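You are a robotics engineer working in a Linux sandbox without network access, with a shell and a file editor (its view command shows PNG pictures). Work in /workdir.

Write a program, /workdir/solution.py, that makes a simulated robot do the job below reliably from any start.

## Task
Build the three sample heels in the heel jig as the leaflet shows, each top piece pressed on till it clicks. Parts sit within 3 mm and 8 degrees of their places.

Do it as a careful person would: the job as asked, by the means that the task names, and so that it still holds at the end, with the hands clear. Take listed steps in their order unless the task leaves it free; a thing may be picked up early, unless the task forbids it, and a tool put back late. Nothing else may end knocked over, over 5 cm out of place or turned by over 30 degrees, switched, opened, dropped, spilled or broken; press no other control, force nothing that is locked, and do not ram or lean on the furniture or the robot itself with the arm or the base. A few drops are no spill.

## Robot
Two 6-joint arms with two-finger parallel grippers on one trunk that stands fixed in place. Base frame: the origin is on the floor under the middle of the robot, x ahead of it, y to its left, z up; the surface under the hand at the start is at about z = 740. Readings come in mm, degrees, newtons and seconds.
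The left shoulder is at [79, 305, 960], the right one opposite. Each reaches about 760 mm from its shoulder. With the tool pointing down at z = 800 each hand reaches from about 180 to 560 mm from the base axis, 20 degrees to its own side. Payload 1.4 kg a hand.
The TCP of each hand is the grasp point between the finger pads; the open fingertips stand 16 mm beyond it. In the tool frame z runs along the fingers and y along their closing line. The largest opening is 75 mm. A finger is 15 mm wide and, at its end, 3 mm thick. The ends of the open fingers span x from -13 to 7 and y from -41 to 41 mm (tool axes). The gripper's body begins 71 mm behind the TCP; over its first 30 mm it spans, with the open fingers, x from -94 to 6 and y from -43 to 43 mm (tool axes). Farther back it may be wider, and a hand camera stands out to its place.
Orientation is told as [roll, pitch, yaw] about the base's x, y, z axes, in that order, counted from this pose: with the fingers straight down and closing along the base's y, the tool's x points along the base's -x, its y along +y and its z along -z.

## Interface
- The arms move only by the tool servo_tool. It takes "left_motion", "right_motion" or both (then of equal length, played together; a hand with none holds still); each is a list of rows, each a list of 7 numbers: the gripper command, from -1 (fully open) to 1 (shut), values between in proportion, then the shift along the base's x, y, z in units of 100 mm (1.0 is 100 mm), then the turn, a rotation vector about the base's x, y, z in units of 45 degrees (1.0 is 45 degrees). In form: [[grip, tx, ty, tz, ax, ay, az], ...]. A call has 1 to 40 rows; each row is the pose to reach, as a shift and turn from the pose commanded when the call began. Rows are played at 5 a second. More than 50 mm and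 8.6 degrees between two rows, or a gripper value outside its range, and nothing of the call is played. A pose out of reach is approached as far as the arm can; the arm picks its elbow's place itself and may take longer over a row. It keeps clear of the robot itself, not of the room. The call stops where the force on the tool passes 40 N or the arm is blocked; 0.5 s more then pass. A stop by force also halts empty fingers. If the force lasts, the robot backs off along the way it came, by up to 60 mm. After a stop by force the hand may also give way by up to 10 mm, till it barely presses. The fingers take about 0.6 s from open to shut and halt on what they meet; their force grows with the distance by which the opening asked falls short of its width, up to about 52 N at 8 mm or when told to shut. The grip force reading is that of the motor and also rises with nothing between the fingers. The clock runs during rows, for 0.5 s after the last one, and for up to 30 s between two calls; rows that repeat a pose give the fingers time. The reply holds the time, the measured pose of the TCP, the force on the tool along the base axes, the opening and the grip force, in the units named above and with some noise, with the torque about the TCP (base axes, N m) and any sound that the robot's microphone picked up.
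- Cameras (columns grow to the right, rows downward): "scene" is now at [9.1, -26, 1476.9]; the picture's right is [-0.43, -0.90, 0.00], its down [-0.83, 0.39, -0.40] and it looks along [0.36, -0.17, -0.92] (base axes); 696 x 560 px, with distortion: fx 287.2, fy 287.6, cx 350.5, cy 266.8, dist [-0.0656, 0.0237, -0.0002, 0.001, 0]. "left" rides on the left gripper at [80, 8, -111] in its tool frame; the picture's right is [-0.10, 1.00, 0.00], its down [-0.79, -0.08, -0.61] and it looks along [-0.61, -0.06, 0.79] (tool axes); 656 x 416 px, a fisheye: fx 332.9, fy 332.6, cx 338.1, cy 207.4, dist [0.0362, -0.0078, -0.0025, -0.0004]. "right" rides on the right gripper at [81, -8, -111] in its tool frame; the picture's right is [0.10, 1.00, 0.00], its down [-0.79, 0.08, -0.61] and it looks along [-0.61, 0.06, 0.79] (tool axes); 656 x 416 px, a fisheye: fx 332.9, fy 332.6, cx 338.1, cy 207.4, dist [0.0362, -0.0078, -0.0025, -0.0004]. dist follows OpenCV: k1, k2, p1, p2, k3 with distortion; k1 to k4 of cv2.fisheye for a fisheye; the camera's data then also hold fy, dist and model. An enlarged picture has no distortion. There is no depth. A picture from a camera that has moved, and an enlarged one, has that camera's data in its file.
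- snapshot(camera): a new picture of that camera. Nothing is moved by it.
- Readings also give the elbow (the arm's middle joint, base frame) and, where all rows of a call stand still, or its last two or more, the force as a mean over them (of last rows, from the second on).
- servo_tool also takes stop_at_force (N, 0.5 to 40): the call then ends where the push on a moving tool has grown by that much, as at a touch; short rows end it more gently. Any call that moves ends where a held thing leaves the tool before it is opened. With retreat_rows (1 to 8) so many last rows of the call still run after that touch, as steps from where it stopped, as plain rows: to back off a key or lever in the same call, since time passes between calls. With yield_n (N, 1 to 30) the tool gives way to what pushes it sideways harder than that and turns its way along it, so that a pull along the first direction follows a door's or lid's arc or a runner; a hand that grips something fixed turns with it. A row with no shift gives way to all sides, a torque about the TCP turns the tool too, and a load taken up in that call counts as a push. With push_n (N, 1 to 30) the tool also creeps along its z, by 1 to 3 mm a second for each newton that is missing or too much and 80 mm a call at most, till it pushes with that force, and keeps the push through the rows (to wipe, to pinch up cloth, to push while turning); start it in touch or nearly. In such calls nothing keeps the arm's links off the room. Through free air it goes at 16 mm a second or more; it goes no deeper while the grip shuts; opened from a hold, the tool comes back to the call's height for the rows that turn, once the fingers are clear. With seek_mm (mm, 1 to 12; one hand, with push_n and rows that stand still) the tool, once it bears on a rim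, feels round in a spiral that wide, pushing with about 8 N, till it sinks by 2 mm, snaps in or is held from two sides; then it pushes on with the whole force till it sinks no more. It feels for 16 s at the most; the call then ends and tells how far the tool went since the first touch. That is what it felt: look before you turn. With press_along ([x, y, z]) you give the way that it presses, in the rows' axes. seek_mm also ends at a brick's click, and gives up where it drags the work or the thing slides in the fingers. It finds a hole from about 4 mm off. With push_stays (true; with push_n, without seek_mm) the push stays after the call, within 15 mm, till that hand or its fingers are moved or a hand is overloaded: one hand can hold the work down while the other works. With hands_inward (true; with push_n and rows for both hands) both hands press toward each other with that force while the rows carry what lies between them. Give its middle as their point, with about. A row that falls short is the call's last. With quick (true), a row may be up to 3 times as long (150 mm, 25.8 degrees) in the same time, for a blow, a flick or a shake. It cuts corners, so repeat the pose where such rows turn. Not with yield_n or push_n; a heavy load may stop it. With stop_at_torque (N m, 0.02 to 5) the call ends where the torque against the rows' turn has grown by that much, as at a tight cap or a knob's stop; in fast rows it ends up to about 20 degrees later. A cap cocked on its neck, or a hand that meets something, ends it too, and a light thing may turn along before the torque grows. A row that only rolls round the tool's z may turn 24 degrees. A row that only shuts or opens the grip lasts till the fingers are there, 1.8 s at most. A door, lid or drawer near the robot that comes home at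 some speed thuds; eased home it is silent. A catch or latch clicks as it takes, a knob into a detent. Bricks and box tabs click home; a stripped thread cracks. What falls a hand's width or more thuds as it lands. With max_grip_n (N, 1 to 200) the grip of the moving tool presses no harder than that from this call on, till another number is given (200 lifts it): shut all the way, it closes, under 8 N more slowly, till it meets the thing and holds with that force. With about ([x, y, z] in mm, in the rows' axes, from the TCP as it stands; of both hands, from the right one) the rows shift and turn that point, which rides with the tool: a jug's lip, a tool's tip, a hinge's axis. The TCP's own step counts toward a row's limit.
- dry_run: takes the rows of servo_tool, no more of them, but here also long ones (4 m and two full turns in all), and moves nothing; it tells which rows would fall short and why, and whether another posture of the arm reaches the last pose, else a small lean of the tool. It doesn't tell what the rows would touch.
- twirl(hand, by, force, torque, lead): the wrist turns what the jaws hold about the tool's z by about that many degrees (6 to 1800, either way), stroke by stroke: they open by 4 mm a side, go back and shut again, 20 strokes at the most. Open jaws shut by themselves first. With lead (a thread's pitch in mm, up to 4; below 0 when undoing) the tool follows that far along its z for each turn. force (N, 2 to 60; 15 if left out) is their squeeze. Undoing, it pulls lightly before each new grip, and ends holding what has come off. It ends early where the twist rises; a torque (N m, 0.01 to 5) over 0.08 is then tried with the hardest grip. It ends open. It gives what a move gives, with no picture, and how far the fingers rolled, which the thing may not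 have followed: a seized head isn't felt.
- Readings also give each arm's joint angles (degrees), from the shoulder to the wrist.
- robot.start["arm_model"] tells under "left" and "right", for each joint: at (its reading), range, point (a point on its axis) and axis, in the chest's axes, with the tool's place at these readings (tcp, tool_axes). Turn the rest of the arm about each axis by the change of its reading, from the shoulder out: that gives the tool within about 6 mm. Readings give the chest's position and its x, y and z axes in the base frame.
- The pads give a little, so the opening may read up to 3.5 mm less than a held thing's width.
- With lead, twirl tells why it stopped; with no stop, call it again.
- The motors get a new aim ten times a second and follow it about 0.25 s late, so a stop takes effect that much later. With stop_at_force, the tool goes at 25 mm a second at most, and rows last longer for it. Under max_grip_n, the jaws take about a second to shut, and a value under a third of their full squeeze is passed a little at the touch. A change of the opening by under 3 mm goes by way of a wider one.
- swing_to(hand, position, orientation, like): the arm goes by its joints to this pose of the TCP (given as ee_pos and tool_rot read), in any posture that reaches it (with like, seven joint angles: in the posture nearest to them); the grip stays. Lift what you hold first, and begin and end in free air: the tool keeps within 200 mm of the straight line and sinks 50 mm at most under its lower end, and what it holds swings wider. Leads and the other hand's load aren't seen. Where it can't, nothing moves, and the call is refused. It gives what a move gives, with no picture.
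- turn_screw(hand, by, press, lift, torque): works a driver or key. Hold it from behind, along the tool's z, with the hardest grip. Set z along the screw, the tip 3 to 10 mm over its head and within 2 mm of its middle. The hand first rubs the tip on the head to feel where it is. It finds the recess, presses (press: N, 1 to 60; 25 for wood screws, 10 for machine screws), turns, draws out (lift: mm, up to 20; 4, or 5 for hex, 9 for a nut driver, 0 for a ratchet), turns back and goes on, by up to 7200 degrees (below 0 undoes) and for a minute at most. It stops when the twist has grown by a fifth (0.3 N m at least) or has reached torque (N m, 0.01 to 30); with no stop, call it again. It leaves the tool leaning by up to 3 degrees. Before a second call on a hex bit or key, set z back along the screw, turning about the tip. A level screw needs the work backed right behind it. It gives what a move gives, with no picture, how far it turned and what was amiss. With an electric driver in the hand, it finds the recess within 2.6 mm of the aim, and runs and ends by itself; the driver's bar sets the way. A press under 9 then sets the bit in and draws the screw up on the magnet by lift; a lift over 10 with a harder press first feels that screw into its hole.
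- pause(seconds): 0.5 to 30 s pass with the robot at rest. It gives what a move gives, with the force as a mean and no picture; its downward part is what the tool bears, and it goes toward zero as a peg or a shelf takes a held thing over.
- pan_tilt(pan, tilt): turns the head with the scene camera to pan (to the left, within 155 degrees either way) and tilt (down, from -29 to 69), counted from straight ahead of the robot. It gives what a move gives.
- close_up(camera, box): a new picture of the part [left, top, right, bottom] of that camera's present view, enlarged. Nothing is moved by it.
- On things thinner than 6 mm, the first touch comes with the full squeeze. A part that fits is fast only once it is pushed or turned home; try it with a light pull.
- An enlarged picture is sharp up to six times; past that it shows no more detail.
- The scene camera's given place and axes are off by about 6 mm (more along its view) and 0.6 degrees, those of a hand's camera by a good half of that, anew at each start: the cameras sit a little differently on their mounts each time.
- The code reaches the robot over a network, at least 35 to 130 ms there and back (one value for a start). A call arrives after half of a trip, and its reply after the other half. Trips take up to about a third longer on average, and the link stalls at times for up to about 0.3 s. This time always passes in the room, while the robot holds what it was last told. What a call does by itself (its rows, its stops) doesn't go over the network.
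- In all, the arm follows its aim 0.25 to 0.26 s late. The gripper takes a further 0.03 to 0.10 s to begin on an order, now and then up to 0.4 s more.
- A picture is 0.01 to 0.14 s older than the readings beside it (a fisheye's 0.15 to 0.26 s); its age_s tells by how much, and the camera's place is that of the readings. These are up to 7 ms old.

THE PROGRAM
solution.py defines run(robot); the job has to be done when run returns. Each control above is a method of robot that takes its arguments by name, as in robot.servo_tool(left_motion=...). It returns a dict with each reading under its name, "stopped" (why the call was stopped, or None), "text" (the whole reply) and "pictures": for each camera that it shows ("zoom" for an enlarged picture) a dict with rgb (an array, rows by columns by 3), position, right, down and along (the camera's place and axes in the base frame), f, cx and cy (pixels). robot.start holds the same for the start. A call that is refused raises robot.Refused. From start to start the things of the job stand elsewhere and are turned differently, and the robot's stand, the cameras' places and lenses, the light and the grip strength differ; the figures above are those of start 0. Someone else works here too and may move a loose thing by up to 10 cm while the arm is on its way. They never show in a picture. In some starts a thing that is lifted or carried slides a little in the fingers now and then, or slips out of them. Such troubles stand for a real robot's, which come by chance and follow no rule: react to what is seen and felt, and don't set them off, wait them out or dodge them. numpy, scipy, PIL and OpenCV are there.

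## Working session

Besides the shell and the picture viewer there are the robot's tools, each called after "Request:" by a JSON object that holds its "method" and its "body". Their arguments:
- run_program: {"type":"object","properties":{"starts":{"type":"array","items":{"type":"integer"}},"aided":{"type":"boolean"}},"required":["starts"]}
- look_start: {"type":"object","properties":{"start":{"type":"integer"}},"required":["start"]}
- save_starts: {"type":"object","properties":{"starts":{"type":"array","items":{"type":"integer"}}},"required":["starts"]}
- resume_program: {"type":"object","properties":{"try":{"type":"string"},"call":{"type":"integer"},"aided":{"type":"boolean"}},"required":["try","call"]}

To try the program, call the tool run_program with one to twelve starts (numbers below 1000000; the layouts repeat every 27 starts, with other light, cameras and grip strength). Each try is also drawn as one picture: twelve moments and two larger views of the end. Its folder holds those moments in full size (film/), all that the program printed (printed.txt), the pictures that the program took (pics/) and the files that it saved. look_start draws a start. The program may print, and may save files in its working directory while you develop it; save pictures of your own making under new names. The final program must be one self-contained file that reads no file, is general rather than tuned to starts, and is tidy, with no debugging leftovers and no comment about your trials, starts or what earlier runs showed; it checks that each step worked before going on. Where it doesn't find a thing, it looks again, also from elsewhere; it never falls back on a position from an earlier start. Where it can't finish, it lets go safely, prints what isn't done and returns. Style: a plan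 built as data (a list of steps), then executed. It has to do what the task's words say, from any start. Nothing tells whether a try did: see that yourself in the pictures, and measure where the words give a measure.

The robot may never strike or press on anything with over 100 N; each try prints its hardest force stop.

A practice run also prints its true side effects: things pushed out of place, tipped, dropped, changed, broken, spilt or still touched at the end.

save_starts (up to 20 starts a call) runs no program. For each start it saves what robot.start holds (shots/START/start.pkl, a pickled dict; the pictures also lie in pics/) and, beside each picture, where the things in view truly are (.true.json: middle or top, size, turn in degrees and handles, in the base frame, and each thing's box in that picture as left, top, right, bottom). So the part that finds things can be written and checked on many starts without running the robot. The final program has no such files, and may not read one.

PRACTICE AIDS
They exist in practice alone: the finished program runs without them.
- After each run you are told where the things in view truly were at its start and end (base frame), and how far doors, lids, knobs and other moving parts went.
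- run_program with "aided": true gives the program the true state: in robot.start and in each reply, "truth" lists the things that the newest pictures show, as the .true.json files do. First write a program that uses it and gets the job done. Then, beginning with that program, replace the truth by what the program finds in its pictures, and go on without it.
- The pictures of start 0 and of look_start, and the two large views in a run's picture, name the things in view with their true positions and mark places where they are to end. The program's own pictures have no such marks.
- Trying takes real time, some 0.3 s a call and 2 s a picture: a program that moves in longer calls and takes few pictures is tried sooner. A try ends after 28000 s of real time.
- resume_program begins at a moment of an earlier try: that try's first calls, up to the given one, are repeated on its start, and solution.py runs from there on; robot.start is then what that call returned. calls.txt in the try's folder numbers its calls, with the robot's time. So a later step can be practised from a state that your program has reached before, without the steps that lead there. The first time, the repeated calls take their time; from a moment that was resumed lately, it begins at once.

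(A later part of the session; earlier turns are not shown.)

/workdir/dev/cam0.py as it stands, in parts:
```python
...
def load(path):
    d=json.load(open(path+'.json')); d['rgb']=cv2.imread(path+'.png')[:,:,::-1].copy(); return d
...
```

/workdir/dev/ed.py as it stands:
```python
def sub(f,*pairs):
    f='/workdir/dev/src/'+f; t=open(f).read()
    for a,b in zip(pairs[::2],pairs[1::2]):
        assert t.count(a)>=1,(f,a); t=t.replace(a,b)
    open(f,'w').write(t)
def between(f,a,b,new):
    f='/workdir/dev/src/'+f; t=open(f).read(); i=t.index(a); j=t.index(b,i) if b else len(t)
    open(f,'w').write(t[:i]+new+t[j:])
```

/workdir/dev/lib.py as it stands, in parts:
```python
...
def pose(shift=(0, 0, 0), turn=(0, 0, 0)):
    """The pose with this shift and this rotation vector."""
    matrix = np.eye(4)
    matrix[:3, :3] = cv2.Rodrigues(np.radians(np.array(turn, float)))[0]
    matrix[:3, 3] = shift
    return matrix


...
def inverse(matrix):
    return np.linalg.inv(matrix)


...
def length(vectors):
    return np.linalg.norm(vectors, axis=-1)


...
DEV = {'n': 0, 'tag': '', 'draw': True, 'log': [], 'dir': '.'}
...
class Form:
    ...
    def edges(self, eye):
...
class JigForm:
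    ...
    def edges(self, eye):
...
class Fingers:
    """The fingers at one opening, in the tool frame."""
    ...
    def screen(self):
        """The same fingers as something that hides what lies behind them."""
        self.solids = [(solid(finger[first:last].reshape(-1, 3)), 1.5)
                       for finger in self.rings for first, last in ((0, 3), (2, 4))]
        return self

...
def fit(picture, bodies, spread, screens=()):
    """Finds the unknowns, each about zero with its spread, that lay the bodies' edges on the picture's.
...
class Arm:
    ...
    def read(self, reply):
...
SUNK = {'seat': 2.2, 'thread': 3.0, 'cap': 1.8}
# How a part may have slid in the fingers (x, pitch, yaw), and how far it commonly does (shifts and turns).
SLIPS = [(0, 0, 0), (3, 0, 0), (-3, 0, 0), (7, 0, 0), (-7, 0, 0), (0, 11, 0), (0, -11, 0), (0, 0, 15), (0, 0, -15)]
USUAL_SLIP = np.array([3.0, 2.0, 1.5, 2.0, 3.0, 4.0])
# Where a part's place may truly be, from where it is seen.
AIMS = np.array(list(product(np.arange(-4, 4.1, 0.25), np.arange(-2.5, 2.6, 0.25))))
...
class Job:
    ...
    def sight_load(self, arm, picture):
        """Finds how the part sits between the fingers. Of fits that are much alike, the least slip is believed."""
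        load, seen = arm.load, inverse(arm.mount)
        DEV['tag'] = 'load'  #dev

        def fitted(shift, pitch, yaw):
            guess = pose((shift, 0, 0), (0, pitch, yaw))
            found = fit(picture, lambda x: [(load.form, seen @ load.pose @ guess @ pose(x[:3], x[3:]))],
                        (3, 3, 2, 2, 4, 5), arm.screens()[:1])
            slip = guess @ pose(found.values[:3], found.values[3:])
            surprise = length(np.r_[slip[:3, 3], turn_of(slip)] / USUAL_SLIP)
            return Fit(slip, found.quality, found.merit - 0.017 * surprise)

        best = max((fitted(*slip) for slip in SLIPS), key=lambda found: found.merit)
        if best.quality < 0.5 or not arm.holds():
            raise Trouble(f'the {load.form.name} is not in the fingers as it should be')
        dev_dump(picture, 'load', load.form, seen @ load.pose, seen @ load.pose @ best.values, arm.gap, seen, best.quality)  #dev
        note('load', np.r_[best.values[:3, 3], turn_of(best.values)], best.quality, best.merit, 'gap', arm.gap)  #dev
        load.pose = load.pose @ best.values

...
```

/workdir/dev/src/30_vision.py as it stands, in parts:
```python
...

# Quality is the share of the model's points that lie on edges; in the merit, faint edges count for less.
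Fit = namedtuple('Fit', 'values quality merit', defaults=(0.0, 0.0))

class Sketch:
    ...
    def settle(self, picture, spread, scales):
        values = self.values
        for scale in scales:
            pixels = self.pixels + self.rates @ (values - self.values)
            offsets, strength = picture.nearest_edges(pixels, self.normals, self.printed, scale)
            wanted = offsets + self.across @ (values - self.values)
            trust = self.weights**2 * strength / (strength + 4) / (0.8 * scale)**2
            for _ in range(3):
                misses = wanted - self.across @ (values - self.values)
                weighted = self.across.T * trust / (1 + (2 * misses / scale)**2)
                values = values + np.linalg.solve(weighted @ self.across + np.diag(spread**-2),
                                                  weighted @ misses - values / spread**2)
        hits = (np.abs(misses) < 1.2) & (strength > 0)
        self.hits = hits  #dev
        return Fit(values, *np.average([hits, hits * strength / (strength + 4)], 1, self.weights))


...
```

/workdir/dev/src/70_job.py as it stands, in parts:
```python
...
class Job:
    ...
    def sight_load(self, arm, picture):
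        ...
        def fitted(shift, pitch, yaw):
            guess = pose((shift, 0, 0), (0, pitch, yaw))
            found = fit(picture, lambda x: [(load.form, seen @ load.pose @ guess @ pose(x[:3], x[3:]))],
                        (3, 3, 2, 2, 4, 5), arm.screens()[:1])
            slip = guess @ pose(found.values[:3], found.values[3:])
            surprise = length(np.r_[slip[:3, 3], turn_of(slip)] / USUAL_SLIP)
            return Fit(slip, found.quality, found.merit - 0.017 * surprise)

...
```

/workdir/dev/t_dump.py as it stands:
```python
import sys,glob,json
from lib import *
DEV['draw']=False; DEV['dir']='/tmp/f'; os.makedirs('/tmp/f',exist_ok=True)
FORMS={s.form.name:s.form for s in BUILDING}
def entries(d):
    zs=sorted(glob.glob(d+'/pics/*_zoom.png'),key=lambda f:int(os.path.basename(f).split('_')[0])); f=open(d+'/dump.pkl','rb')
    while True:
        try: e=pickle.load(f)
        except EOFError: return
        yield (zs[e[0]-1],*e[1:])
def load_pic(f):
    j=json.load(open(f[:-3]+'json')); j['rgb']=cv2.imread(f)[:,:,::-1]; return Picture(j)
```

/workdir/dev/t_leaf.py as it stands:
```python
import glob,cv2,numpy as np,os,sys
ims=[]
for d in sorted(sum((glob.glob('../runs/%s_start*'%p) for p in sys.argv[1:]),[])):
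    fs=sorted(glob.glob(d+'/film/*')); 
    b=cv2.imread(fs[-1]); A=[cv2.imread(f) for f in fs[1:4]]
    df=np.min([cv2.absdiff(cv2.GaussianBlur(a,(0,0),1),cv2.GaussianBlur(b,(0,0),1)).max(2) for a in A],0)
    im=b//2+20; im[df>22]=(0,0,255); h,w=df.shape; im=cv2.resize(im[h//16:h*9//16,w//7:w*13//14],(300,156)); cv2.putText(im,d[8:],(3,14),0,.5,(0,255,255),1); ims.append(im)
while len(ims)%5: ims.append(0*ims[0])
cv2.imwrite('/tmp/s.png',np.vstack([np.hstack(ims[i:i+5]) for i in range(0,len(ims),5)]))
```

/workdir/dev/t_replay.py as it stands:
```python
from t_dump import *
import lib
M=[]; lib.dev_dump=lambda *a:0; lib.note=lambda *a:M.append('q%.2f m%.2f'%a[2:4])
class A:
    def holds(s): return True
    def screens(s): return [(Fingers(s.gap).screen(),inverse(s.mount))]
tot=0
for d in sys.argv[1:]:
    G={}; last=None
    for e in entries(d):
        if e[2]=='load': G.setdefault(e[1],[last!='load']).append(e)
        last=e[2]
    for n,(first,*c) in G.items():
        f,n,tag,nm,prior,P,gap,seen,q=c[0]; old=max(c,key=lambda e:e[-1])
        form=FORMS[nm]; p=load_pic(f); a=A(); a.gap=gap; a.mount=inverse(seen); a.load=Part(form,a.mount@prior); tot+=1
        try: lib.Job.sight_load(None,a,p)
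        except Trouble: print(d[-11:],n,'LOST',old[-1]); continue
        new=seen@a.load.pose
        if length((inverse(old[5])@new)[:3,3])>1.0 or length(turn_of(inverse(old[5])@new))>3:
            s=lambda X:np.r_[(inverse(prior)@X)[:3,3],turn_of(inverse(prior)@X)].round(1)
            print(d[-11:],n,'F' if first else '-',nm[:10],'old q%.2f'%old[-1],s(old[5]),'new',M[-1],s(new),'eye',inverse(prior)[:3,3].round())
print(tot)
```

```bash
cd /workdir/dev; python3 - <<'E'
from ed import *
sub('30_vision.py',
"# Quality is the share of the model's points that lie on edges; in the merit, faint edges count for less.\nFit = namedtuple('Fit', 'values quality merit', defaults=(0.0, 0.0))",
"# Quality is the share of the model's points that lie on edges. Merit ranks rival fits: each point on a\n# strong edge adds to it, and each point on none takes from it.\nFit = namedtuple('Fit', 'values quality merit', defaults=(0.0, -np.inf))",
"        return Fit(values, *np.average([hits, hits * strength / (strength + 4)], 1, self.weights))",
"        return Fit(values, np.average(hits, weights=self.weights),\n                   self.weights @ (hits * strength / (strength + 4) - 0.3))")
sub('70_job.py',"0.017 * surprise","1.3 * surprise")
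E
python3 build.py; (python3 t_replay.py ../runs/030_start* ../runs/026_start* > /tmp/a.txt 2>&1 & python3 t_replay.py ../runs/028_start* ../runs/027_start* > /tmp/b.txt 2>&1; wait); cat /tmp/a.txt /tmp/b.txt | tr -s ' '
```

```text
1664 lines
030_start29 55 - large lift old q0.72 [ 0. -0.1 0. 0.1 -0. -0.2] new q0.78 m30.85 [-1.4 -0.4 1. 0.4 0.7 0.4] eye [-116. -9. 80.]
030_start29 161 F grey top p old q0.90 [ 0.8 -0.1 -0.6 1.1 5. -0.3] new q0.96 m27.46 [-1.7 -0.1 -0.1 0.8 0. -0.6] eye [-96. -9. 108.]
030_start29 170 F orange top old q0.95 [ 2.7 0.3 -2.4 -0.7 4.5 -0.6] new q0.94 m27.15 [-1.2 -0.1 -0.3 -0.2 0.1 -0.2] eye [-95. -7. 109.]
030_start29 171 - orange top old q0.98 [ 1.5 0.2 -1.4 -0.6 -1.3 -0.7] new q1.00 m27.77 [-3.9 -0.5 1.6 0.5 -4.7 0.4] eye [-106. -10. 104.]
030_start29 172 - orange top old q0.98 [ 0.2 0. -0.2 -0.1 -0.2 -0. ] new q1.00 m25.68 [-5.2 -0.8 3.1 1.1 -3.4 1.1] eye [-105. -12. 107.]
030_start29 173 - orange top old q0.96 [ 0. 0.1 -0.1 -0.4 -0. -0.3] new q0.97 m24.67 [-5.5 -0.8 3.3 1.2 -3.2 1. ] eye [-105. -13. 108.]
030_start29 174 - orange top old q0.96 [ 0.3 -0. -0.2 0.2 0. 0.2] new q1.00 m26.29 [-5.7 -1. 3.5 1.5 -2.8 1.3] eye [-105. -14. 108.]
030_start29 175 - orange top old q0.96 [-0.1 -0.1 0.1 0.2 0.1 0.1] new q1.00 m26.95 [-5.7 -0.9 3.5 1.5 -3. 1.2] eye [-105. -13. 108.]
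030_start29 176 - orange top old q0.96 [-0. -0. 0. -0. 0.2 -0. ] new q1.00 m26.28 [-5.7 -0.9 3.5 1.3 -2.9 1.1] eye [-106. -13. 108.]
030_start29 177 - orange top old q0.96 [ 0.2 0.1 -0.2 -0.1 0.1 -0.1] new q0.97 m24.82 [-5.9 -0.9 3.6 1.3 -2.7 1.2] eye [-106. -13. 108.]
030_start30 79 - middling l old q0.74 [-2.1 -0.1 0.5 -0.6 -3.1 0.1] new q0.72 m29.85 [-0.8 -0.1 0.4 -0.1 -0.7 0.1] eye [-100. -8. 114.]
030_start30 114 - tiny lift old q0.75 [-1.9 -0. 0.4 -0.5 -3.7 -0.2] new q0.74 m30.10 [-0.5 -0. 0.3 0. -0.5 -0.1] eye [-102. -9. 114.]
030_start32 93 - middling l old q0.75 [-1.4 -0. 1.3 0.1 0.4 0.7] new q0.78 m37.06 [-0.7 0. 0.4 -0.2 -0.3 0.4] eye [-95. 6. 114.]
030_start34 29 - medium hee old q0.81 [ 2.7 -0.2 -0.7 -0.2 1. 0.7] new q0.81 m40.91 [-0.7 0. 0.2 -0.2 -0.3 0.2] eye [-123. 7. 83.]
026_start10 115 - small lift old q0.77 [-0.1 -0.1 0.1 0.1 0.2 -0. ] new q0.85 m38.46 [ 0.6 -0.1 -0.7 0.4 -0.5 0.2] eye [-99. -8. 118.]
026_start10 122 - tiny lift old q0.78 [-1. 0.2 0.1 -0.1 -0.4 0.7] new q0.96 m32.33 [-5.2 -0.7 -3.9 0.3 13.4 3.7] eye [-140. 2. 36.]
026_start11 20 - low heel s old q0.89 [ 0.7 -0. -0. -0. 0.5 0.1] new q0.84 m42.44 [-1.6 0. 0.1 -0.2 -1.2 0.3] eye [-119. 6. 76.]
026_start12 55 - large lift old q0.69 [-0.2 -0. 0.4 0. 0.1 0. ] new q0.72 m26.40 [ 0.8 0.3 -0.8 -0.5 -0.8 -0.3] eye [-99. -4. 113.]
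026_start12 98 - small lift old q0.69 [-0.3 -0. 0.3 0.1 0.3 0.1] new q0.79 m28.48 [-1.6 -0.4 1.8 0.4 1.5 0.3] eye [-100. -6. 112.]
026_start14 43 - high heel old q0.78 [-0.4 -0. -0.1 -0.1 -0.4 0.2] new q0.87 m49.84 [ 3.2 -0.2 -0.7 -0. 0.5 0.8] eye [-132. 8. 63.]
026_start14 88 - middling l old q0.91 [-6. -0.2 -5.9 -0.7 19. -2.8] new q0.79 m26.41 [ 0.5 -0. -0. -0.1 0.2 0. ] eye [-133. -6. 46.]
914
028_start15 110 F small lift old q0.92 [-0.2 -0.2 -0.1 -0.4 0.4 2.4] new q0.99 m47.84 [ 0.4 -1.1 -4.3 -0.6 10.7 1.9] eye [-139. 7. 30.]
028_start15 112 - small lift old q0.96 [-0. 0.1 -0. 0. 0. 0.2] new q1.00 m50.91 [ 0.9 0.5 -4.2 0.2 10.3 2.2] eye [-139. 12. 29.]
028_start15 113 - small lift old q0.81 [-0.6 -0.1 0.1 0. -0.1 -0.1] new q0.96 m48.36 [-1.5 0.2 -3.7 0.2 10.2 1.5] eye [-139. 13. 29.]
028_start15 134 - black top old q0.86 [-0. 0. 0. -0. 0. 0.] new q0.94 m26.65 [-1.5 0.3 0.9 -0.4 0.7 -0.4] eye [-119. 7. 80.]
028_start31 150 - black top old q0.95 [ 6. -0.5 -2.6 0.7 3.5 0.7] new q0.91 m31.34 [-0.4 0.1 0.2 -0.5 -0.2 0.5] eye [-112. 7. 102.]
028_start39 73 F middling l old q0.91 [-2.6 0.1 0.6 0.6 0.6 -1.1] new q1.00 m46.53 [-3.2 0.5 -4.5 0.5 13.7 -1.9] eye [-142. -6. 37.]
028_start39 77 - middling l old q0.85 [-0.3 -0. 0. -0. -0.1 -0.1] new q1.00 m39.67 [-0.4 -0.1 -5.3 -0.4 13. -2.5] eye [-140. -8. 35.]
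028_start39 109 - small lift old q0.74 [-0.3 -0.1 0.3 0.1 0.2 0.1] new q0.84 m37.33 [-1.8 -0.4 1.5 0.5 1.2 0.5] eye [-112. -6. 98.]
028_start42 32 - medium hee old q0.85 [ 0.6 -0. 0.2 -0.2 1.1 0.1] new q0.84 m37.80 [-0.9 -0. 0.4 0.2 -0.5 -0.2] eye [-111. -8. 102.]
028_start42 80 - middling l old q0.73 [ 3.5 0.1 -0.3 -0.4 7.3 -0.7] new q0.69 m31.78 [-0. 0.1 0.2 -0.1 0.4 -0.2] eye [-79. 12. 116.]
028_start42 112 F small lift old q0.90 [-1.5 0.1 0.5 -0.1 0.1 0.6] new q0.98 m48.79 [-0.6 -0.9 -2.6 -0.1 7.9 0.9] eye [-141. 10. 25.]
028_start42 113 - small lift old q0.92 [ 0.2 -0. -0. -0. 0. -0.1] new q0.99 m55.16 [ 0.9 0.7 -3.1 0.2 7.8 2. ] eye [-140. 11. 24.]
028_start42 114 - small lift old q0.84 [-1.2 -0. 0. 0.1 -0.2 0.1] new q0.96 m46.09 [-3.7 -0.1 -2.5 0.3 7.8 2. ] eye [-140. 11. 24.]
028_start42 115 - small lift old q0.78 [ 0.5 -0.1 -0. -0. 0.1 -0.5] new q0.97 m48.21 [-1.2 -1.2 -2.7 0. 8. 0.9] eye [-139. 11. 24.]
028_start43 20 - low heel s old q0.84 [ 0. -0. 0.2 0.1 0.4 -0. ] new q0.79 m37.28 [-2.1 -0.1 0.3 0.2 -2.5 -0.5] eye [-111. -10. 102.]
028_start43 51 F large lift old q0.53 [ 0.2 -0.6 -4.4 -0.2 -12.9 2.1] new q0.82 m35.13 [ 0.8 0. -1.7 0.6 -10.1 -1.1] eye [105. 6. 112.]
028_start43 59 - large lift old q0.74 [-2.3 -0.1 0.6 0.4 -2.9 -0.3] new q0.79 m31.35 [-1.5 -0.4 1.8 0.6 1.5 0.4] eye [-97. -5. 111.]
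027_start15 102 - small lift old q0.72 [ 0. -0. -0. -0. 0.1 -0. ] new q0.78 m28.59 [-1.6 0.4 1.8 -0.7 1.6 -0.5] eye [-95. 8. 109.]
027_start15 109 - small lift old q0.83 [-0.8 -0. 0. 0.1 -0.2 0.1] new q0.97 m46.36 [-3.1 -0.7 -3.4 -0.1 10.1 -0.6] eye [-138. 7. 28.]
027_start15 130 - black top old q0.91 [-1.2 -0.1 0.8 0.2 0.5 0.3] new q0.89 m26.18 [-0.1 0. 0.1 0. -0. -0. ] eye [-119. 8. 80.]
027_start16 27 - medium hee old q0.88 [ 2.2 0.3 -1.1 0.2 -0.2 -0.6] new q0.88 m44.78 [-1.8 -0. 0.3 0.3 -1.4 -0.2] eye [-119. -8. 88.]
027_start16 55 - large lift old q0.72 [-0.1 -0. 0.2 0.1 0.1 0.1] new q0.79 m34.84 [ 0.7 0.3 -0.8 -0.6 -0.8 -0.4] eye [-94. -10. 110.]
027_start18 44 - low heel s old q0.72 [ 0.2 0. -0. -0.2 0.2 0.3] new q0.70 m34.52 [-2. 0.1 0.1 -0. -2.8 0.6] eye [-109. 4. 103.]
027_start18 66 - large lift old q0.75 [ 0. 0. 0.1 0.1 0. -0.1] new q0.80 m35.32 [-0.9 0.2 0.8 -0.3 0.6 -0.5] eye [-109. 3. 99.]
027_start18 89 - middling l old q0.74 [-1. 0.2 0.6 -0.5 -0.1 0.1] new q0.81 m34.38 [-1.9 0.1 1.4 -0.2 0.5 0.4] eye [-111. 5. 97.]
027_start19 20 - low heel s old q0.80 [ 0.6 -0.1 -0.4 -0.3 -0.1 0.5] new q0.80 m39.84 [-2.2 0.1 0.5 -0.4 -3.5 0.6] eye [-102. 11. 123.]
027_start27 66 - large lift old q0.70 [-0.1 0. 0.1 -0. -0. 0.1] new q0.77 m32.58 [-1.3 -0.5 1.6 0.4 1.2 0.3] eye [-91. -11. 109.]
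027_start27 77 - large lift old q0.71 [-0.1 -0. 0.2 0.1 0.1 -0. ] new q0.78 m31.51 [ 0.9 0.4 -0.9 -0.8 -1. -0.5] eye [-91. -8. 111.]
941
```

```bash
cd /workdir/dev; python3 - <<'E'
from ed import *
sub('30_vision.py',
"# Quality is the share of the model's points that lie on edges. Merit ranks rival fits: each point on a\n# strong edge adds to it, and each point on none takes from it.\nFit = namedtuple('Fit', 'values quality merit', defaults=(0.0, -np.inf))",
"# Quality is the share of the model's points that lie on edges; in the merit, faint edges count for less.\nFit = namedtuple('Fit', 'values quality merit', defaults=(0.0, 0.0))",
"        return Fit(values, np.average(hits, weights=self.weights),\n                   self.weights @ (hits * strength / (strength + 4) - 0.3))",
"        return Fit(values, *np.average([hits, hits * strength / (strength + 4)], 1, self.weights))")
between('70_job.py',"# How a part may have slid","# Where a part's place may truly be",
'''# How a part may have slid in the fingers (x, pitch, yaw); turns are tried only if the shifts fit poorly.
SLIPS = ([(0, 0, 0), (3, 0, 0), (-3, 0, 0), (7, 0, 0), (-7, 0, 0)],
         [(0, 10, 0), (0, -10, 0), (0, 18, 0), (0, -18, 0), (0, 0, 15), (0, 0, -15)])
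USUAL_SLIP = np.array([3.0, 2.0, 1.5, 2.0, 3.0, 4.0])
''')
sub('70_job.py',"load, seen = arm.load, inverse(arm.mount)","load, seen, best = arm.load, inverse(arm.mount), Fit(None)",
"1.3 * surprise","0.02 * surprise",
"""        best = max((fitted(*slip) for slip in SLIPS), key=lambda found: found.merit)
        if best.quality < 0.5 or not arm.holds():
""","""        for slips in SLIPS:
            if best.quality < 0.72 and arm.holds():
                best = max(best, *(fitted(*slip) for slip in slips), key=lambda found: found.merit)
        if best.quality < 0.5:
""")
E
python3 build.py; cp lib.py lib_q.py; (python3 t_replay.py ../runs/030_start* ../runs/026_start* > /tmp/a.txt 2>&1 & python3 t_replay.py ../runs/028_start* ../runs/027_start* > /tmp/b.txt 2>&1; wait); cat /tmp/a.txt /tmp/b.txt | tr -s ' ' | grep -v "030_start29 17"; (python3 t_cmp2.py ../runs/030_start* > /tmp/a.txt 2>&1 & python3 t_cmp2.py ../runs/028_start* > /tmp/b.txt 2>&1; wait);  paste <(grep -v start /tmp/a.txt) <(grep -v start /tmp/b.txt)
```

```text
1665 lines
030_start29 55 - large lift old q0.72 [ 0. -0.1 0. 0.1 -0. -0.2] new q0.78 m0.57 [-1.4 -0.4 1. 0.4 0.7 0.4] eye [-116. -9. 80.]
030_start29 161 F grey top p old q0.90 [ 0.8 -0.1 -0.6 1.1 5. -0.3] new q0.88 m0.69 [-2. -0.1 0.2 0.7 0.4 -0.6] eye [-96. -9. 108.]
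030_start30 79 - middling l old q0.74 [-2.1 -0.1 0.5 -0.6 -3.1 0.1] new q0.72 m0.59 [-0.8 -0.1 0.4 -0.1 -0.7 0.1] eye [-100. -8. 114.]
030_start30 114 - tiny lift old q0.75 [-1.9 -0. 0.4 -0.5 -3.7 -0.2] new q0.74 m0.62 [-0.5 -0. 0.3 0. -0.5 -0.1] eye [-102. -9. 114.]
030_start32 93 - middling l old q0.75 [-1.4 -0. 1.3 0.1 0.4 0.7] new q0.78 m0.65 [-0.7 0. 0.4 -0.2 -0.4 0.4] eye [-95. 6. 114.]
030_start34 29 - medium hee old q0.81 [ 2.7 -0.2 -0.7 -0.2 1. 0.7] new q0.81 m0.62 [-0.7 0. 0.2 -0.2 -0.3 0.2] eye [-123. 7. 83.]
026_start10 115 - small lift old q0.77 [-0.1 -0.1 0.1 0.1 0.2 -0. ] new q0.85 m0.69 [ 0.6 -0.1 -0.7 0.4 -0.5 0.2] eye [-99. -8. 118.]
026_start10 119 F tiny lift old q0.89 [-0.5 0.2 0.5 1.2 0.4 -2. ] new q0.94 m0.71 [ 1.1 -0. 0.1 1.2 0.1 -1.4] eye [-139. 7. 38.]
026_start11 20 - low heel s old q0.89 [ 0.7 -0. -0. -0. 0.5 0.1] new q0.84 m0.67 [-1.6 0. 0.1 -0.2 -1.2 0.3] eye [-119. 6. 76.]
026_start12 55 - large lift old q0.69 [-0.2 -0. 0.4 0. 0.1 0. ] new q0.72 m0.54 [ 0.8 0.3 -0.8 -0.5 -0.8 -0.3] eye [-99. -4. 113.]
026_start12 98 - small lift old q0.69 [-0.3 -0. 0.3 0.1 0.3 0.1] new q0.79 m0.58 [-1.6 -0.4 1.8 0.4 1.5 0.3] eye [-100. -6. 112.]
026_start14 43 - high heel old q0.78 [-0.4 -0. -0.1 -0.1 -0.4 0.2] new q0.87 m0.67 [ 3.2 -0.2 -0.7 -0. 0.5 0.8] eye [-132. 8. 63.]
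026_start14 88 - middling l old q0.91 [-6. -0.2 -5.9 -0.7 19. -2.8] new q0.79 m0.56 [ 0.5 -0. -0. -0.1 0.2 0. ] eye [-133. -6. 46.]
/026_start8 138 - grey top p old q0.84 [-0.2 -0. 0. -0. -0. -0.1] new q0.90 m0.74 [-2.9 -0.2 0.5 0.1 0.4 0.5] eye [-142. 12. 31.]
914
028_start15 134 - black top old q0.86 [-0. 0. 0. -0. 0. 0.] new q0.94 m0.69 [-1.5 0.3 0.9 -0.4 0.7 -0.4] eye [-119. 7. 80.]
028_start31 150 - black top old q0.95 [ 6. -0.5 -2.6 0.7 3.5 0.7] new q0.91 m0.77 [-0.4 0.1 0.2 -0.5 -0.2 0.5] eye [-112. 7. 102.]
028_start39 109 - small lift old q0.74 [-0.3 -0.1 0.3 0.1 0.2 0.1] new q0.84 m0.67 [-1.8 -0.4 1.5 0.5 1.2 0.5] eye [-112. -6. 98.]
028_start42 32 - medium hee old q0.85 [ 0.6 -0. 0.2 -0.2 1.1 0.1] new q0.84 m0.60 [-0.9 -0. 0.3 0.2 -0.5 -0.2] eye [-111. -8. 102.]
028_start42 78 - middling l old q0.72 [-1.9 0.5 1.4 -0.8 -0.2 -0.1] new q0.74 m0.57 [-0.3 0. 0.2 0.2 0. -0.3] eye [-98. 13. 108.]
028_start42 80 - middling l old q0.73 [ 3.5 0.1 -0.3 -0.4 7.3 -0.7] new q0.69 m0.59 [-0. 0.1 0.2 -0.1 0.4 -0.2] eye [-79. 12. 116.]
028_start43 26 - medium hee old q0.86 [-2.6 0. 0.1 0.5 -2.5 0. ] new q0.84 m0.62 [ 0. 0. -0.1 0. -0.1 -0.1] eye [-122. -5. 89.]
028_start43 51 F large lift old q0.53 [ 0.2 -0.6 -4.4 -0.2 -12.9 2.1] new q0.82 m0.61 [ 0.8 0. -1.7 0.6 -10.1 -1.1] eye [105. 6. 112.]
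028_start43 59 - large lift old q0.74 [-2.3 -0.1 0.6 0.4 -2.9 -0.3] new q0.79 m0.58 [-1.5 -0.4 1.8 0.6 1.5 0.4] eye [-97. -5. 111.]
027_start15 102 - small lift old q0.72 [ 0. -0. -0. -0. 0.1 -0. ] new q0.78 m0.58 [-1.6 0.4 1.8 -0.7 1.6 -0.5] eye [-95. 8. 109.]
027_start15 130 - black top old q0.91 [-1.2 -0.1 0.8 0.2 0.5 0.3] new q0.89 m0.69 [-0.1 0. 0.1 0. -0. -0. ] eye [-119. 8. 80.]
027_start16 27 - medium hee old q0.88 [ 2.2 0.3 -1.1 0.2 -0.2 -0.6] new q0.88 m0.66 [-1.8 -0. 0.2 0.3 -1.4 -0.2] eye [-119. -8. 88.]
027_start16 55 - large lift old q0.72 [-0.1 -0. 0.2 0.1 0.1 0.1] new q0.79 m0.62 [ 0.7 0.3 -0.8 -0.6 -0.8 -0.4] eye [-94. -10. 110.]
027_start18 66 - large lift old q0.75 [ 0. 0. 0.1 0.1 0. -0.1] new q0.80 m0.63 [-0.9 0.2 0.8 -0.3 0.6 -0.5] eye [-109. 3. 99.]
027_start18 89 - middling l old q0.74 [-1. 0.2 0.6 -0.5 -0.1 0.1] new q0.81 m0.62 [-1.9 0.1 1.4 -0.2 0.5 0.4] eye [-111. 5. 97.]
027_start27 66 - large lift old q0.70 [-0.1 0. 0.1 -0. -0. 0.1] new q0.77 m0.60 [-1.3 -0.5 1.6 0.4 1.2 0.3] eye [-91. -11. 109.]
027_start27 77 - large lift old q0.71 [-0.1 -0. 0.2 0.1 0.1 -0. ] new q0.78 m0.59 [ 0.9 0.4 -0.9 -0.8 -1. -0.5] eye [-91. -8. 111.]
941
('lift', 'plain', 'q') 172 >0.7: 0 >1.5: 0 lost 0	('lift', 'plain', 'q') 168 >0.7: 4 >1.5: 2 lost 0
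('lift', 'slip', 'q') 86 >0.7: 2 >1.5: 1 lost 0	('lift', 'slip', 'q') 84 >0.7: 5 >1.5: 4 lost 0
('piece', 'plain', 'q') 56 >0.7: 1 >1.5: 0 lost 0	('piece', 'plain', 'q') 60 >0.7: 0 >1.5: 0 lost 0
('piece', 'slip', 'q') 28 >0.7: 6 >1.5: 5 lost 0	('piece', 'slip', 'q') 30 >0.7: 6 >1.5: 4 lost 0
('seat', 'plain', 'q') 50 >0.7: 0 >1.5: 0 lost 0	('seat', 'plain', 'q') 60 >0.7: 5 >1.5: 1 lost 0
('seat', 'slip', 'q') 25 >0.7: 0 >1.5: 0 lost 0	('seat', 'slip', 'q') 30 >0.7: 5 >1.5: 3 lost 0
```

```bash
cd /workdir/dev; python3 - <<'E'
from ed import *
sub('70_job.py',"# How a part may have slid in the fingers (x, pitch, yaw); turns are tried only if the shifts fit poorly.\n",
"# How a part may have slid in the fingers (x, pitch, yaw), and by how much it commonly does.\n",
"""        for slips in SLIPS:
            if best.quality < 0.72 and arm.holds():
""","""        for slips in SLIPS:
            # A lift fits any edge when it is turned edge-on, so it is turned only if the shifts fit poorly.
            if arm.holds() and (best.quality < 0.72 or not load.form.holes):
""")
E
python3 build.py; cp lib.py lib_q.py; cat > t_sight.py <<'E'
from t_dump import *
import lib,lib_030
L={'old':lib_030,'m':lib}
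for l in L.values(): l.DEV['draw']=False
rng=np.random.default_rng(1); R={}
for d in sys.argv[1:]:
    for f,n,tag,nm,prior,P,gap,seen,q in entries(d):
        if tag!='sight' or q<0.65: continue
        form=FORMS[nm]; p=load_pic(f); scr=[(Fingers(gap).screen(),seen)]; C=[]
        for sx,sz in product((-3,0,3),(-2,2)):
            g=P@pose((sx,0,sz)); r=fit(p,lambda x:[(form,g@pose(x[:3],x[3:]))],(3,3,3,1,1,2),scr)
            C.append((r.merit,g@pose(r.values[:3],r.values[3:])))
        B=max(C,key=lambda c:c[0])[1]
        if length((inverse(P)@B)[:3,3])>2: print(d[-11:],n,nm,'q%.2f'%q,(inverse(P)@B)[:3,3])
        for k in range(2):
            g=B@pose(rng.normal(0,1,3)*(4,4,2),rng.normal(0,1,3)*(.7,.7,1.5))
            for key,l in L.items():
                r=l.fit(p,lambda x:[(form,g@pose(x[:3],x[3:]))],(5,5,3,1,1,2),scr)
                R.setdefault((nm.split()[-1],key),[]).append(length((inverse(B)@g@pose(r.values[:3],r.values[3:]))[:3,3]))
for k,v in sorted(R.items()): v=np.array(v); print(k,len(v),'>1:',(v>1).sum(),'>2:',(v>2).sum(),'>4',(v>4).sum())
E
(python3 t_sight.py ../runs/030_start* > /tmp/a.txt 2>&1 & python3 t_sight.py ../runs/028_start* > /tmp/b.txt 2>&1; wait); grep -h start /tmp/a.txt /tmp/b.txt; paste <(grep -v start /tmp/a.txt) <(grep -v start /tmp/b.txt)
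```

```text
1666 lines
030_start28 130 grey top piece q0.88 [ 5.75  1.18 -3.37]
030_start30 124 grey top piece q0.82 [-1.62  0.15  1.97]
('lift', 'm') 368 >1: 1 >2: 1 >4 0	('lift', 'm') 356 >1: 0 >2: 0 >4 0
('lift', 'old') 368 >1: 1 >2: 1 >4 1	('lift', 'old') 356 >1: 0 >2: 0 >4 0
('piece', 'm') 116 >1: 7 >2: 5 >4 2	('piece', 'm') 122 >1: 4 >2: 4 >4 4
('piece', 'old') 116 >1: 7 >2: 6 >4 4	('piece', 'old') 122 >1: 4 >2: 4 >4 4
('seat', 'm') 104 >1: 0 >2: 0 >4 0	('seat', 'm') 128 >1: 7 >2: 1 >4 0
('seat', 'old') 104 >1: 0 >2: 0 >4 0	('seat', 'old') 128 >1: 7 >2: 1 >4 0
```

```bash
cd /workdir/dev; python3 - <<'E'
t=open('t_sight.py').read()
t=t.replace("if tag!='sight' or q<0.65: continue","if tag!='sight' or q<0.65 or 'top' not in nm: continue").replace("L={'old':lib_030,'m':lib}","L={'m':lib}").replace("range(2)","range(5)")
t=t.replace("                R.setdefault(","                e=inverse(B)@g@pose(r.values[:3],r.values[3:])\n                if length(e[:3,3])>2: print(d[-11:],n,nm[:6],'ref m%.2f'%max(c[0] for c in C),'got q%.2f m%.2f'%r[1:],e[:3,3],'from',(inverse(B)@g)[:3,3],'eye',inverse(B)[:3,3].round())\n                R.setdefault(")
open('t_sight2.py','w').write(t)
E
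(python3 t_sight2.py ../runs/030_start* > /tmp/a.txt 2>&1 & python3 t_sight2.py ../runs/028_start* > /tmp/b.txt 2>&1; wait); cat /tmp/a.txt /tmp/b.txt | tr -s ' '
```

```text
030_start28 130 grey top piece q0.88 [ 5.75 1.18 -3.37]
030_start28 130 grey t ref m0.69 got q0.82 m0.67 [ 2.26 -1.86 -0.77] from [ 0.22 1.09 -1.96] eye [-244. -14. 76.]
030_start28 130 grey t ref m0.69 got q0.74 m0.60 [ 2.71 -5.69 -1.31] from [-3.24 3.01 0.51] eye [-244. -14. 76.]
030_start28 130 grey t ref m0.69 got q0.81 m0.64 [ 0.47 -4.84 -0.16] from [-0.44 -1.78 1.55] eye [-244. -14. 76.]
030_start28 130 grey t ref m0.69 got q0.85 m0.68 [ 2.91 4.21 -1.37] from [ 3.54 2.72 -1.28] eye [-244. -14. 76.]
030_start28 135 grey t ref m0.66 got q0.67 m0.43 [ 4.31 -0.08 -3.13] from [ 6.1 -6.1 -4.93] eye [-103. -7. 137.]
030_start28 137 grey t ref m0.68 got q0.99 m0.70 [ 3.83 -0.62 -2.73] from [-2.52 0.93 1.4 ] eye [-113. 18. 155.]
030_start30 14 orange ref m0.79 got q0.69 m0.53 [ 0.42 3.38 -1.74] from [-0.96 -8.49 0.37] eye [ 9. -143. 77.]
030_start30 124 grey top piece q0.82 [-1.62 0.15 1.97]
030_start30 124 grey t ref m0.49 got q0.62 m0.37 [ 4.43 -0.2 -1.38] from [-6.14 4.01 -0.19] eye [-104. -9. 126.]
030_start30 124 grey t ref m0.49 got q0.82 m0.50 [ 1.94 -0.17 -2.07] from [ 5.15 -0.54 -1.39] eye [-104. -9. 126.]
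030_start30 124 grey t ref m0.49 got q0.71 m0.44 [ 1.54 -0.23 -2.42] from [3.54 1.38 0.2 ] eye [-104. -9. 126.]
030_start32 18 grey t ref m0.61 got q0.71 m0.39 [ 3.11 2.37 -2.78] from [ 3.81 2.31 -0.71] eye [-121. -7. 85.]
030_start32 18 grey t ref m0.61 got q0.63 m0.43 [ 4.8 -0.71 -4.89] from [-9.67 -0.3 -0.79] eye [-121. -7. 85.]
030_start32 18 grey t ref m0.61 got q0.66 m0.40 [ 7.21 2.22 -6.98] from [-1.17 2.77 -1.79] eye [-121. -7. 85.]
030_start32 18 grey t ref m0.61 got q0.76 m0.48 [ 5.94 1.9 -6.09] from [-5.37 -6.67 -0.06] eye [-121. -7. 85.]
030_start32 144 grey t ref m0.57 got q0.76 m0.46 [ 9.12 -0.57 -6.39] from [-6.65 6.04 -2.73] eye [-106. -5. 108.]
030_start32 144 grey t ref m0.57 got q0.66 m0.40 [ 17.59 0.56 -12.46] from [ 6.16 2.81 -2.45] eye [-106. -5. 108.]
('piece', 'm') 290 >1: 20 >2: 16 >4 12
028_start15 147 orange ref m0.78 got q0.63 m0.47 [-4.05 1.12 -5. ] from [-5.57 -0.9 -1.75] eye [122. -7. 97.]
028_start16 132 grey t ref m0.59 got q0.53 m0.36 [ 8.01 -0.14 3.51] from [ 6.43 2.86 -0.84] eye [-94. -6. 130.]
028_start39 138 grey t ref m0.66 got q0.76 m0.50 [-2.36 -0.62 2.73] from [-6.28 0.76 2.72] eye [-101. -8. 129.]
028_start39 146 orange ref m0.84 got q0.76 m0.59 [ 9.29 0.93 -4.42] from [ 3.67 -11.43 0.03] eye [-124. -7. 101.]
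028_start39 146 orange ref m0.84 got q0.67 m0.53 [13.62 2.04 -7.89] from [ 6.16 2.81 -2.45] eye [-124. -7. 101.]
028_start42 139 grey t ref m0.62 got q0.74 m0.53 [ 8.53 0.54 -9.04] from [ 4.38 -5.13 -1.18] eye [-154. 13. 122.]
028_start42 151 orange ref m0.82 got q0.73 m0.57 [ 5.01 0.02 -3.91] from [ 5.87 -2.16 -2.76] eye [-99. -9. 129.]
028_start43 139 grey t ref m0.57 got q0.70 m0.39 [ 5.01 0.61 -3.74] from [ 6.69 10.01 -0.96] eye [-101. -5. 129.]
('piece', 'm') 305 >1: 11 >2: 8 >4 7
```

Request:
{"method": "run_program", "body": {"starts": [35,37,38,40,41,44]}}

```text
start 35: the program ran to its end; ended at 977 s after 487 calls; force stops 0; side effects: none; picture: runs/031_start35/film.png
truly, at the start (base frame, mm): low heel seat middle [358.0, 284.0, 758.0], turned 23.0 degrees; large lift middle [600.0, 7.0, 744.0], turned 143.0 degrees; middling lift middle [608.0, 242.0, 744.0], turned 178.0 degrees; medium heel seat middle [327.0, -123.0, 762.0], turned 76.0 degrees; large lift middle [622.0, -108.0, 744.0], turned 15.0 degrees; middling lift middle [303.0, 179.0, 744.0], turned 67.0 degrees; small lift middle [294.0, 477.0, 744.0], turned 81.0 degrees; high heel seat middle [290.0, -429.0, 766.0], turned 27.0 degrees; large lift middle [321.0, 22.0, 744.0], turned 46.0 degrees; middling lift middle [527.0, -145.0, 744.0], turned -17.0 degrees; small lift middle [512.0, -278.0, 744.0], turned -36.0 degrees; tiny lift middle [446.0, 344.0, 744.0], turned -154.0 degrees; top piece middle [409.0, -338.0, 744.0], turned 99.0 degrees; top piece middle [276.0, -230.0, 744.0], turned 136.0 degrees; top piece middle [560.0, 118.0, 744.0], turned 160.0 degrees
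truly, at the end (base frame, mm): low heel seat middle [473.0, 145.0, 766.0], turned -90.0 degrees; large lift middle [472.0, 145.0, 767.0], turned -90.0 degrees; middling lift middle [472.0, -26.0, 775.0], turned -90.0 degrees; medium heel seat middle [473.0, 60.0, 770.0], turned -90.0 degrees; large lift middle [473.0, -26.0, 767.0], turned -90.0 degrees; middling lift middle [471.0, 145.0, 775.0], turned -90.0 degrees; small lift middle [470.0, -26.0, 783.0], turned -90.0 degrees; high heel seat middle [473.0, -26.0, 774.0], turned -90.0 degrees; large lift middle [473.0, 60.0, 767.0], turned -89.0 degrees; middling lift middle [472.0, 60.0, 775.0], turned -89.0 degrees; small lift middle [471.0, 60.0, 783.0], turned -90.0 degrees; tiny lift middle [469.0, -26.0, 791.0], turned -90.0 degrees; top piece middle [470.0, 145.0, 784.0], turned -90.0 degrees; top piece middle [469.0, 60.0, 792.0], turned -90.0 degrees; top piece middle [469.0, -26.0, 800.0], turned -90.0 degrees
Trouble: the middling lift is not where it was.
The three heels are built.

start 37: the program ran to its end; ended at 964 s after 472 calls; force stops 0; side effects: none; picture: runs/031_start37/film.png
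truly, at the start (base frame, mm): low heel seat middle [394.0, 262.0, 758.0], turned 140.0 degrees; large lift middle [536.0, 221.0, 744.0], turned 67.0 degrees; middling lift middle [517.0, 393.0, 744.0], turned 58.0 degrees; medium heel seat middle [304.0, -366.0, 762.0], turned 2.0 degrees; large lift middle [611.0, -29.0, 744.0], turned -49.0 degrees; middling lift middle [283.0, 131.0, 744.0], turned -52.0 degrees; small lift middle [280.0, 287.0, 744.0], turned 124.0 degrees; high heel seat middle [386.0, -250.0, 766.0], turned -170.0 degrees; large lift middle [345.0, -84.0, 744.0], turned -120.0 degrees; middling lift middle [473.0, -260.0, 744.0], turned 82.0 degrees; small lift middle [269.0, -268.0, 744.0], turned -60.0 degrees; tiny lift middle [626.0, 103.0, 744.0], turned -24.0 degrees; top piece middle [597.0, -197.0, 744.0], turned -142.0 degrees; top piece middle [340.0, 14.0, 744.0], turned 85.0 degrees; top piece middle [373.0, 147.0, 744.0], turned 19.0 degrees
truly, at the end (base frame, mm): low heel seat middle [474.0, 46.0, 766.0], turned -90.0 degrees; large lift middle [472.0, -126.0, 767.0], turned -90.0 degrees; middling lift middle [472.0, 45.0, 775.0], turned -90.0 degrees; medium heel seat middle [473.0, -40.0, 770.0], turned -90.0 degrees; large lift middle [472.0, -40.0, 767.0], turned -90.0 degrees; middling lift middle [472.0, -125.0, 775.0], turned -91.0 degrees; small lift middle [471.0, -126.0, 783.0], turned -90.0 degrees; high heel seat middle [473.0, -126.0, 774.0], turned -90.0 degrees; large lift middle [473.0, 46.0, 767.0], turned -90.0 degrees; middling lift middle [472.0, -40.0, 775.0], turned -90.0 degrees; small lift middle [471.0, -40.0, 783.0], turned -90.0 degrees; tiny lift middle [470.0, -126.0, 791.0], turned -90.0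 degrees; top piece middle [471.0, 46.0, 784.0], turned -90.0 degrees; top piece middle [470.0, -40.0, 792.0], turned -90.0 degrees; top piece middle [469.0, -126.0, 800.0], turned -90.0 degrees
The three heels are built.

start 38: the program ran to its end; ended at 985 s after 497 calls; force stops 0; side effects: none; picture: runs/031_start38/film.png
truly, at the start (base frame, mm): low heel seat middle [617.0, -13.0, 758.0], turned -128.0 degrees; large lift middle [639.0, 287.0, 744.0], turned -3.0 degrees; middling lift middle [543.0, 104.0, 744.0], turned 21.0 degrees; medium heel seat middle [288.0, -132.0, 762.0], turned -31.0 degrees; large lift middle [321.0, -469.0, 744.0], turned 77.0 degrees; middling lift middle [275.0, 81.0, 744.0], turned -161.0 degrees; small lift middle [517.0, 277.0, 744.0], turned 145.0 degrees; high heel seat middle [595.0, -214.0, 766.0], turned -123.0 degrees; large lift middle [369.0, -344.0, 744.0], turned -23.0 degrees; middling lift middle [502.0, -590.0, 744.0], turned 177.0 degrees; small lift middle [268.0, -295.0, 744.0], turned 170.0 degrees; tiny lift middle [623.0, 118.0, 744.0], turned -173.0 degrees; top piece middle [494.0, -473.0, 744.0], turned 69.0 degrees; top piece middle [586.0, -322.0, 744.0], turned 73.0 degrees; top piece middle [361.0, -31.0, 744.0], turned 100.0 degrees
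truly, at the end (base frame, mm): low heel seat middle [473.0, -55.0, 766.0], turned -89.0 degrees; large lift middle [473.0, -225.0, 767.0], turned -91.0 degrees; middling lift middle [472.0, -225.0, 775.0], turned -91.0 degrees; medium heel seat middle [473.0, -140.0, 770.0], turned -90.0 degrees; large lift middle [472.0, -140.0, 767.0], turned -89.0 degrees; middling lift middle [472.0, -56.0, 775.0], turned -89.0 degrees; small lift middle [471.0, -225.0, 783.0], turned -91.0 degrees; high heel seat middle [473.0, -225.0, 774.0], turned -91.0 degrees; large lift middle [473.0, -55.0, 767.0], turned -89.0 degrees; middling lift middle [471.0, -140.0, 775.0], turned -89.0 degrees; small lift middle [470.0, -140.0, 783.0], turned -89.0 degrees; tiny lift middle [470.0, -225.0, 791.0], turned -91.0 degrees; top piece middle [471.0, -55.0, 784.0], turned -89.0 degrees; top piece middle [469.0, -140.0, 792.0], turned -89.0 degrees; top piece middle [469.0, -225.0, 800.0], turned -91.0 degrees
Trouble: the small lift is not where it was.
The three heels are built.

start 40: the program ran to its end; ended at 1073 s after 541 calls; force stops 0; side effects: none; picture: runs/031_start40/film.png
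truly, at the start (base frame, mm): low heel seat middle [342.0, 110.0, 758.0], turned -42.0 degrees; large lift middle [529.0, 289.0, 744.0], turned 39.0 degrees; middling lift middle [403.0, 298.0, 744.0], turned 66.0 degrees; medium heel seat middle [288.0, -160.0, 762.0], turned 35.0 degrees; large lift middle [507.0, -343.0, 744.0], turned 98.0 degrees; middling lift middle [703.0, 361.0, 744.0], turned 54.0 degrees; small lift middle [316.0, -13.0, 744.0], turned 20.0 degrees; high heel seat middle [385.0, -287.0, 766.0], turned 42.0 degrees; large lift middle [495.0, -238.0, 744.0], turned 51.0 degrees; middling lift middle [499.0, -498.0, 744.0], turned 155.0 degrees; small lift middle [406.0, -51.0, 744.0], turned 70.0 degrees; tiny lift middle [332.0, 201.0, 744.0], turned -45.0 degrees; top piece middle [591.0, -290.0, 744.0], turned 114.0 degrees; top piece middle [644.0, -167.0, 744.0], turned -48.0 degrees; top piece middle [608.0, 64.0, 744.0], turned -69.0 degrees
truly, at the end (base frame, mm): low heel seat middle [523.0, 45.0, 766.0], turned -90.0 degrees; large lift middle [522.0, -41.0, 767.0], turned -90.0 degrees; middling lift middle [522.0, -40.0, 775.0], turned -91.0 degrees; medium heel seat middle [523.0, -40.0, 770.0], turned -90.0 degrees; large lift middle [523.0, 45.0, 767.0], turned -90.0 degrees; middling lift middle [522.0, -126.0, 775.0], turned -90.0 degrees; small lift middle [521.0, -40.0, 783.0], turned -89.0 degrees; high heel seat middle [523.0, -126.0, 774.0], turned -90.0 degrees; large lift middle [523.0, -126.0, 767.0], turned -90.0 degrees; middling lift middle [522.0, 46.0, 775.0], turned -90.0 degrees; small lift middle [521.0, -126.0, 783.0], turned -90.0 degrees; tiny lift middle [520.0, -126.0, 791.0], turned -90.0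 degrees; top piece middle [521.0, 45.0, 784.0], turned -91.0 degrees; top piece middle [520.0, -40.0, 792.0], turned -90.0 degrees; top piece middle [519.0, -126.0, 800.0], turned -90.0 degrees
Trouble: the left arm does not reach so far.
Trouble: the black top piece is not where it was.
The three heels are built.

start 41: the program ran to its end; ended at 927 s after 453 calls; force stops 0; side effects: none; picture: runs/031_start41/film.png
truly, at the start (base frame, mm): low heel seat middle [361.0, 102.0, 758.0], turned 5.0 degrees; large lift middle [387.0, 265.0, 744.0], turned 140.0 degrees; middling lift middle [450.0, 410.0, 744.0], turned -86.0 degrees; medium heel seat middle [320.0, -208.0, 762.0], turned 36.0 degrees; large lift middle [522.0, -218.0, 744.0], turned -156.0 degrees; middling lift middle [653.0, 322.0, 744.0], turned 90.0 degrees; small lift middle [534.0, 310.0, 744.0], turned 70.0 degrees; high heel seat middle [627.0, -289.0, 766.0], turned 56.0 degrees; large lift middle [338.0, 369.0, 744.0], turned 58.0 degrees; middling lift middle [540.0, -435.0, 744.0], turned 175.0 degrees; small lift middle [348.0, 8.0, 744.0], turned -108.0 degrees; tiny lift middle [317.0, 493.0, 744.0], turned -115.0 degrees; top piece middle [651.0, -85.0, 744.0], turned -74.0 degrees; top piece middle [399.0, -107.0, 744.0], turned -64.0 degrees; top piece middle [380.0, 182.0, 744.0], turned -54.0 degrees
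truly, at the end (base frame, mm): low heel seat middle [524.0, 145.0, 766.0], turned -90.0 degrees; large lift middle [523.0, -24.0, 767.0], turned -90.0 degrees; middling lift middle [522.0, 145.0, 775.0], turned -91.0 degrees; medium heel seat middle [523.0, 60.0, 770.0], turned -90.0 degrees; large lift middle [522.0, 60.0, 767.0], turned -90.0 degrees; middling lift middle [522.0, -24.0, 775.0], turned -90.0 degrees; small lift middle [521.0, -24.0, 783.0], turned -90.0 degrees; high heel seat middle [524.0, -25.0, 774.0], turned -90.0 degrees; large lift middle [523.0, 145.0, 767.0], turned -91.0 degrees; middling lift middle [521.0, 61.0, 775.0], turned -90.0 degrees; small lift middle [520.0, 60.0, 783.0], turned -90.0 degrees; tiny lift middle [520.0, -25.0, 791.0], turned -90.0 degrees; top piece middle [521.0, 145.0, 784.0], turned -90.0 degrees; top piece middle [519.0, 60.0, 792.0], turned -90.0 degrees; top piece middle [519.0, -25.0, 800.0], turned -89.0 degrees
The three heels are built.

start 44: the program ran to its end; ended at 1073 s after 537 calls; force stops 0; side effects: none; picture: runs/031_start44/film.png
truly, at the start (base frame, mm): low heel seat middle [385.0, 99.0, 758.0], turned -116.0 degrees; large lift middle [534.0, 313.0, 744.0], turned -22.0 degrees; middling lift middle [481.0, 230.0, 744.0], turned 5.0 degrees; medium heel seat middle [566.0, -383.0, 762.0], turned 78.0 degrees; large lift middle [677.0, -61.0, 744.0], turned -29.0 degrees; middling lift middle [335.0, 419.0, 744.0], turned 92.0 degrees; small lift middle [545.0, 429.0, 744.0], turned 102.0 degrees; high heel seat middle [376.0, -122.0, 766.0], turned 7.0 degrees; large lift middle [364.0, -19.0, 744.0], turned 61.0 degrees; middling lift middle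 [421.0, -332.0, 744.0], turned 21.0 degrees; small lift middle [645.0, -269.0, 744.0], turned 14.0 degrees; tiny lift middle [324.0, 193.0, 744.0], turned 146.0 degrees; top piece middle [475.0, -192.0, 744.0], turned -32.0 degrees; top piece middle [629.0, -157.0, 744.0], turned 118.0 degrees; top piece middle [640.0, 46.0, 744.0], turned 62.0 degrees
truly, at the end (base frame, mm): low heel seat middle [523.0, 95.0, 766.0], turned -90.0 degrees; large lift middle [523.0, 94.0, 767.0], turned -90.0 degrees; middling lift middle [522.0, 94.0, 775.0], turned -91.0 degrees; medium heel seat middle [523.0, 10.0, 770.0], turned -91.0 degrees; large lift middle [523.0, 9.0, 767.0], turned -90.0 degrees; middling lift middle [522.0, 9.0, 775.0], turned -90.0 degrees; small lift middle [521.0, 10.0, 783.0], turned -91.0 degrees; high heel seat middle [522.0, -75.0, 774.0], turned -90.0 degrees; large lift middle [521.0, -75.0, 767.0], turned -90.0 degrees; middling lift middle [520.0, -75.0, 775.0], turned -90.0 degrees; small lift middle [519.0, -75.0, 783.0], turned -90.0 degrees; tiny lift middle [518.0, -75.0, 791.0], turned -89.0 degrees; top piece middle [521.0, 95.0, 784.0], turned -90.0 degrees; top piece middle [520.0, 10.0, 792.0], turned -91.0 degrees; top piece middle [518.0, -75.0, 800.0], turned -90.0 degrees
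Trouble: the fingers did not close on the large lift.
Trouble: the grey top piece is not where it was.
The three heels are built.
```

```bash
cd /workdir/dev; python3 t_leaf.py 031; for d in ../runs/031_start*; do echo "== $d"; grep -E "!!|LIMIT" $d/notes.txt | cut -c1-170; grep -c "heard: snap" $d/notes.txt; done
```

```text
== ../runs/031_start35
[71] !! TROUBLE the middling lift is not where it was
3
== ../runs/031_start37
[32] !! TURNED 0.70 1.00
3
== ../runs/031_start38
[102] !! TROUBLE the small lift is not where it was
3
== ../runs/031_start40
[13]   LIMIT 3.12 short 8 [-27.79  74.38  19.12  65.38  25.67 -43.39] 11 14
[14]   LIMIT 4.28 short 10 [-27.86  75.39  20.28  62.69  26.2  -43.51] 0 1
[15]   LIMIT 3.80 short 12 [-27.93  75.51  19.8   63.51  25.71 -43.49] 2 3
[15] !! TROUBLE the left arm does not reach so far
[150] !! TROUBLE the black top piece is not where it was
3
== ../runs/031_start41
3
== ../runs/031_start44
[23] !! TROUBLE the fingers did not close on the large lift
[157] !! TROUBLE the grey top piece is not where it was
3
```

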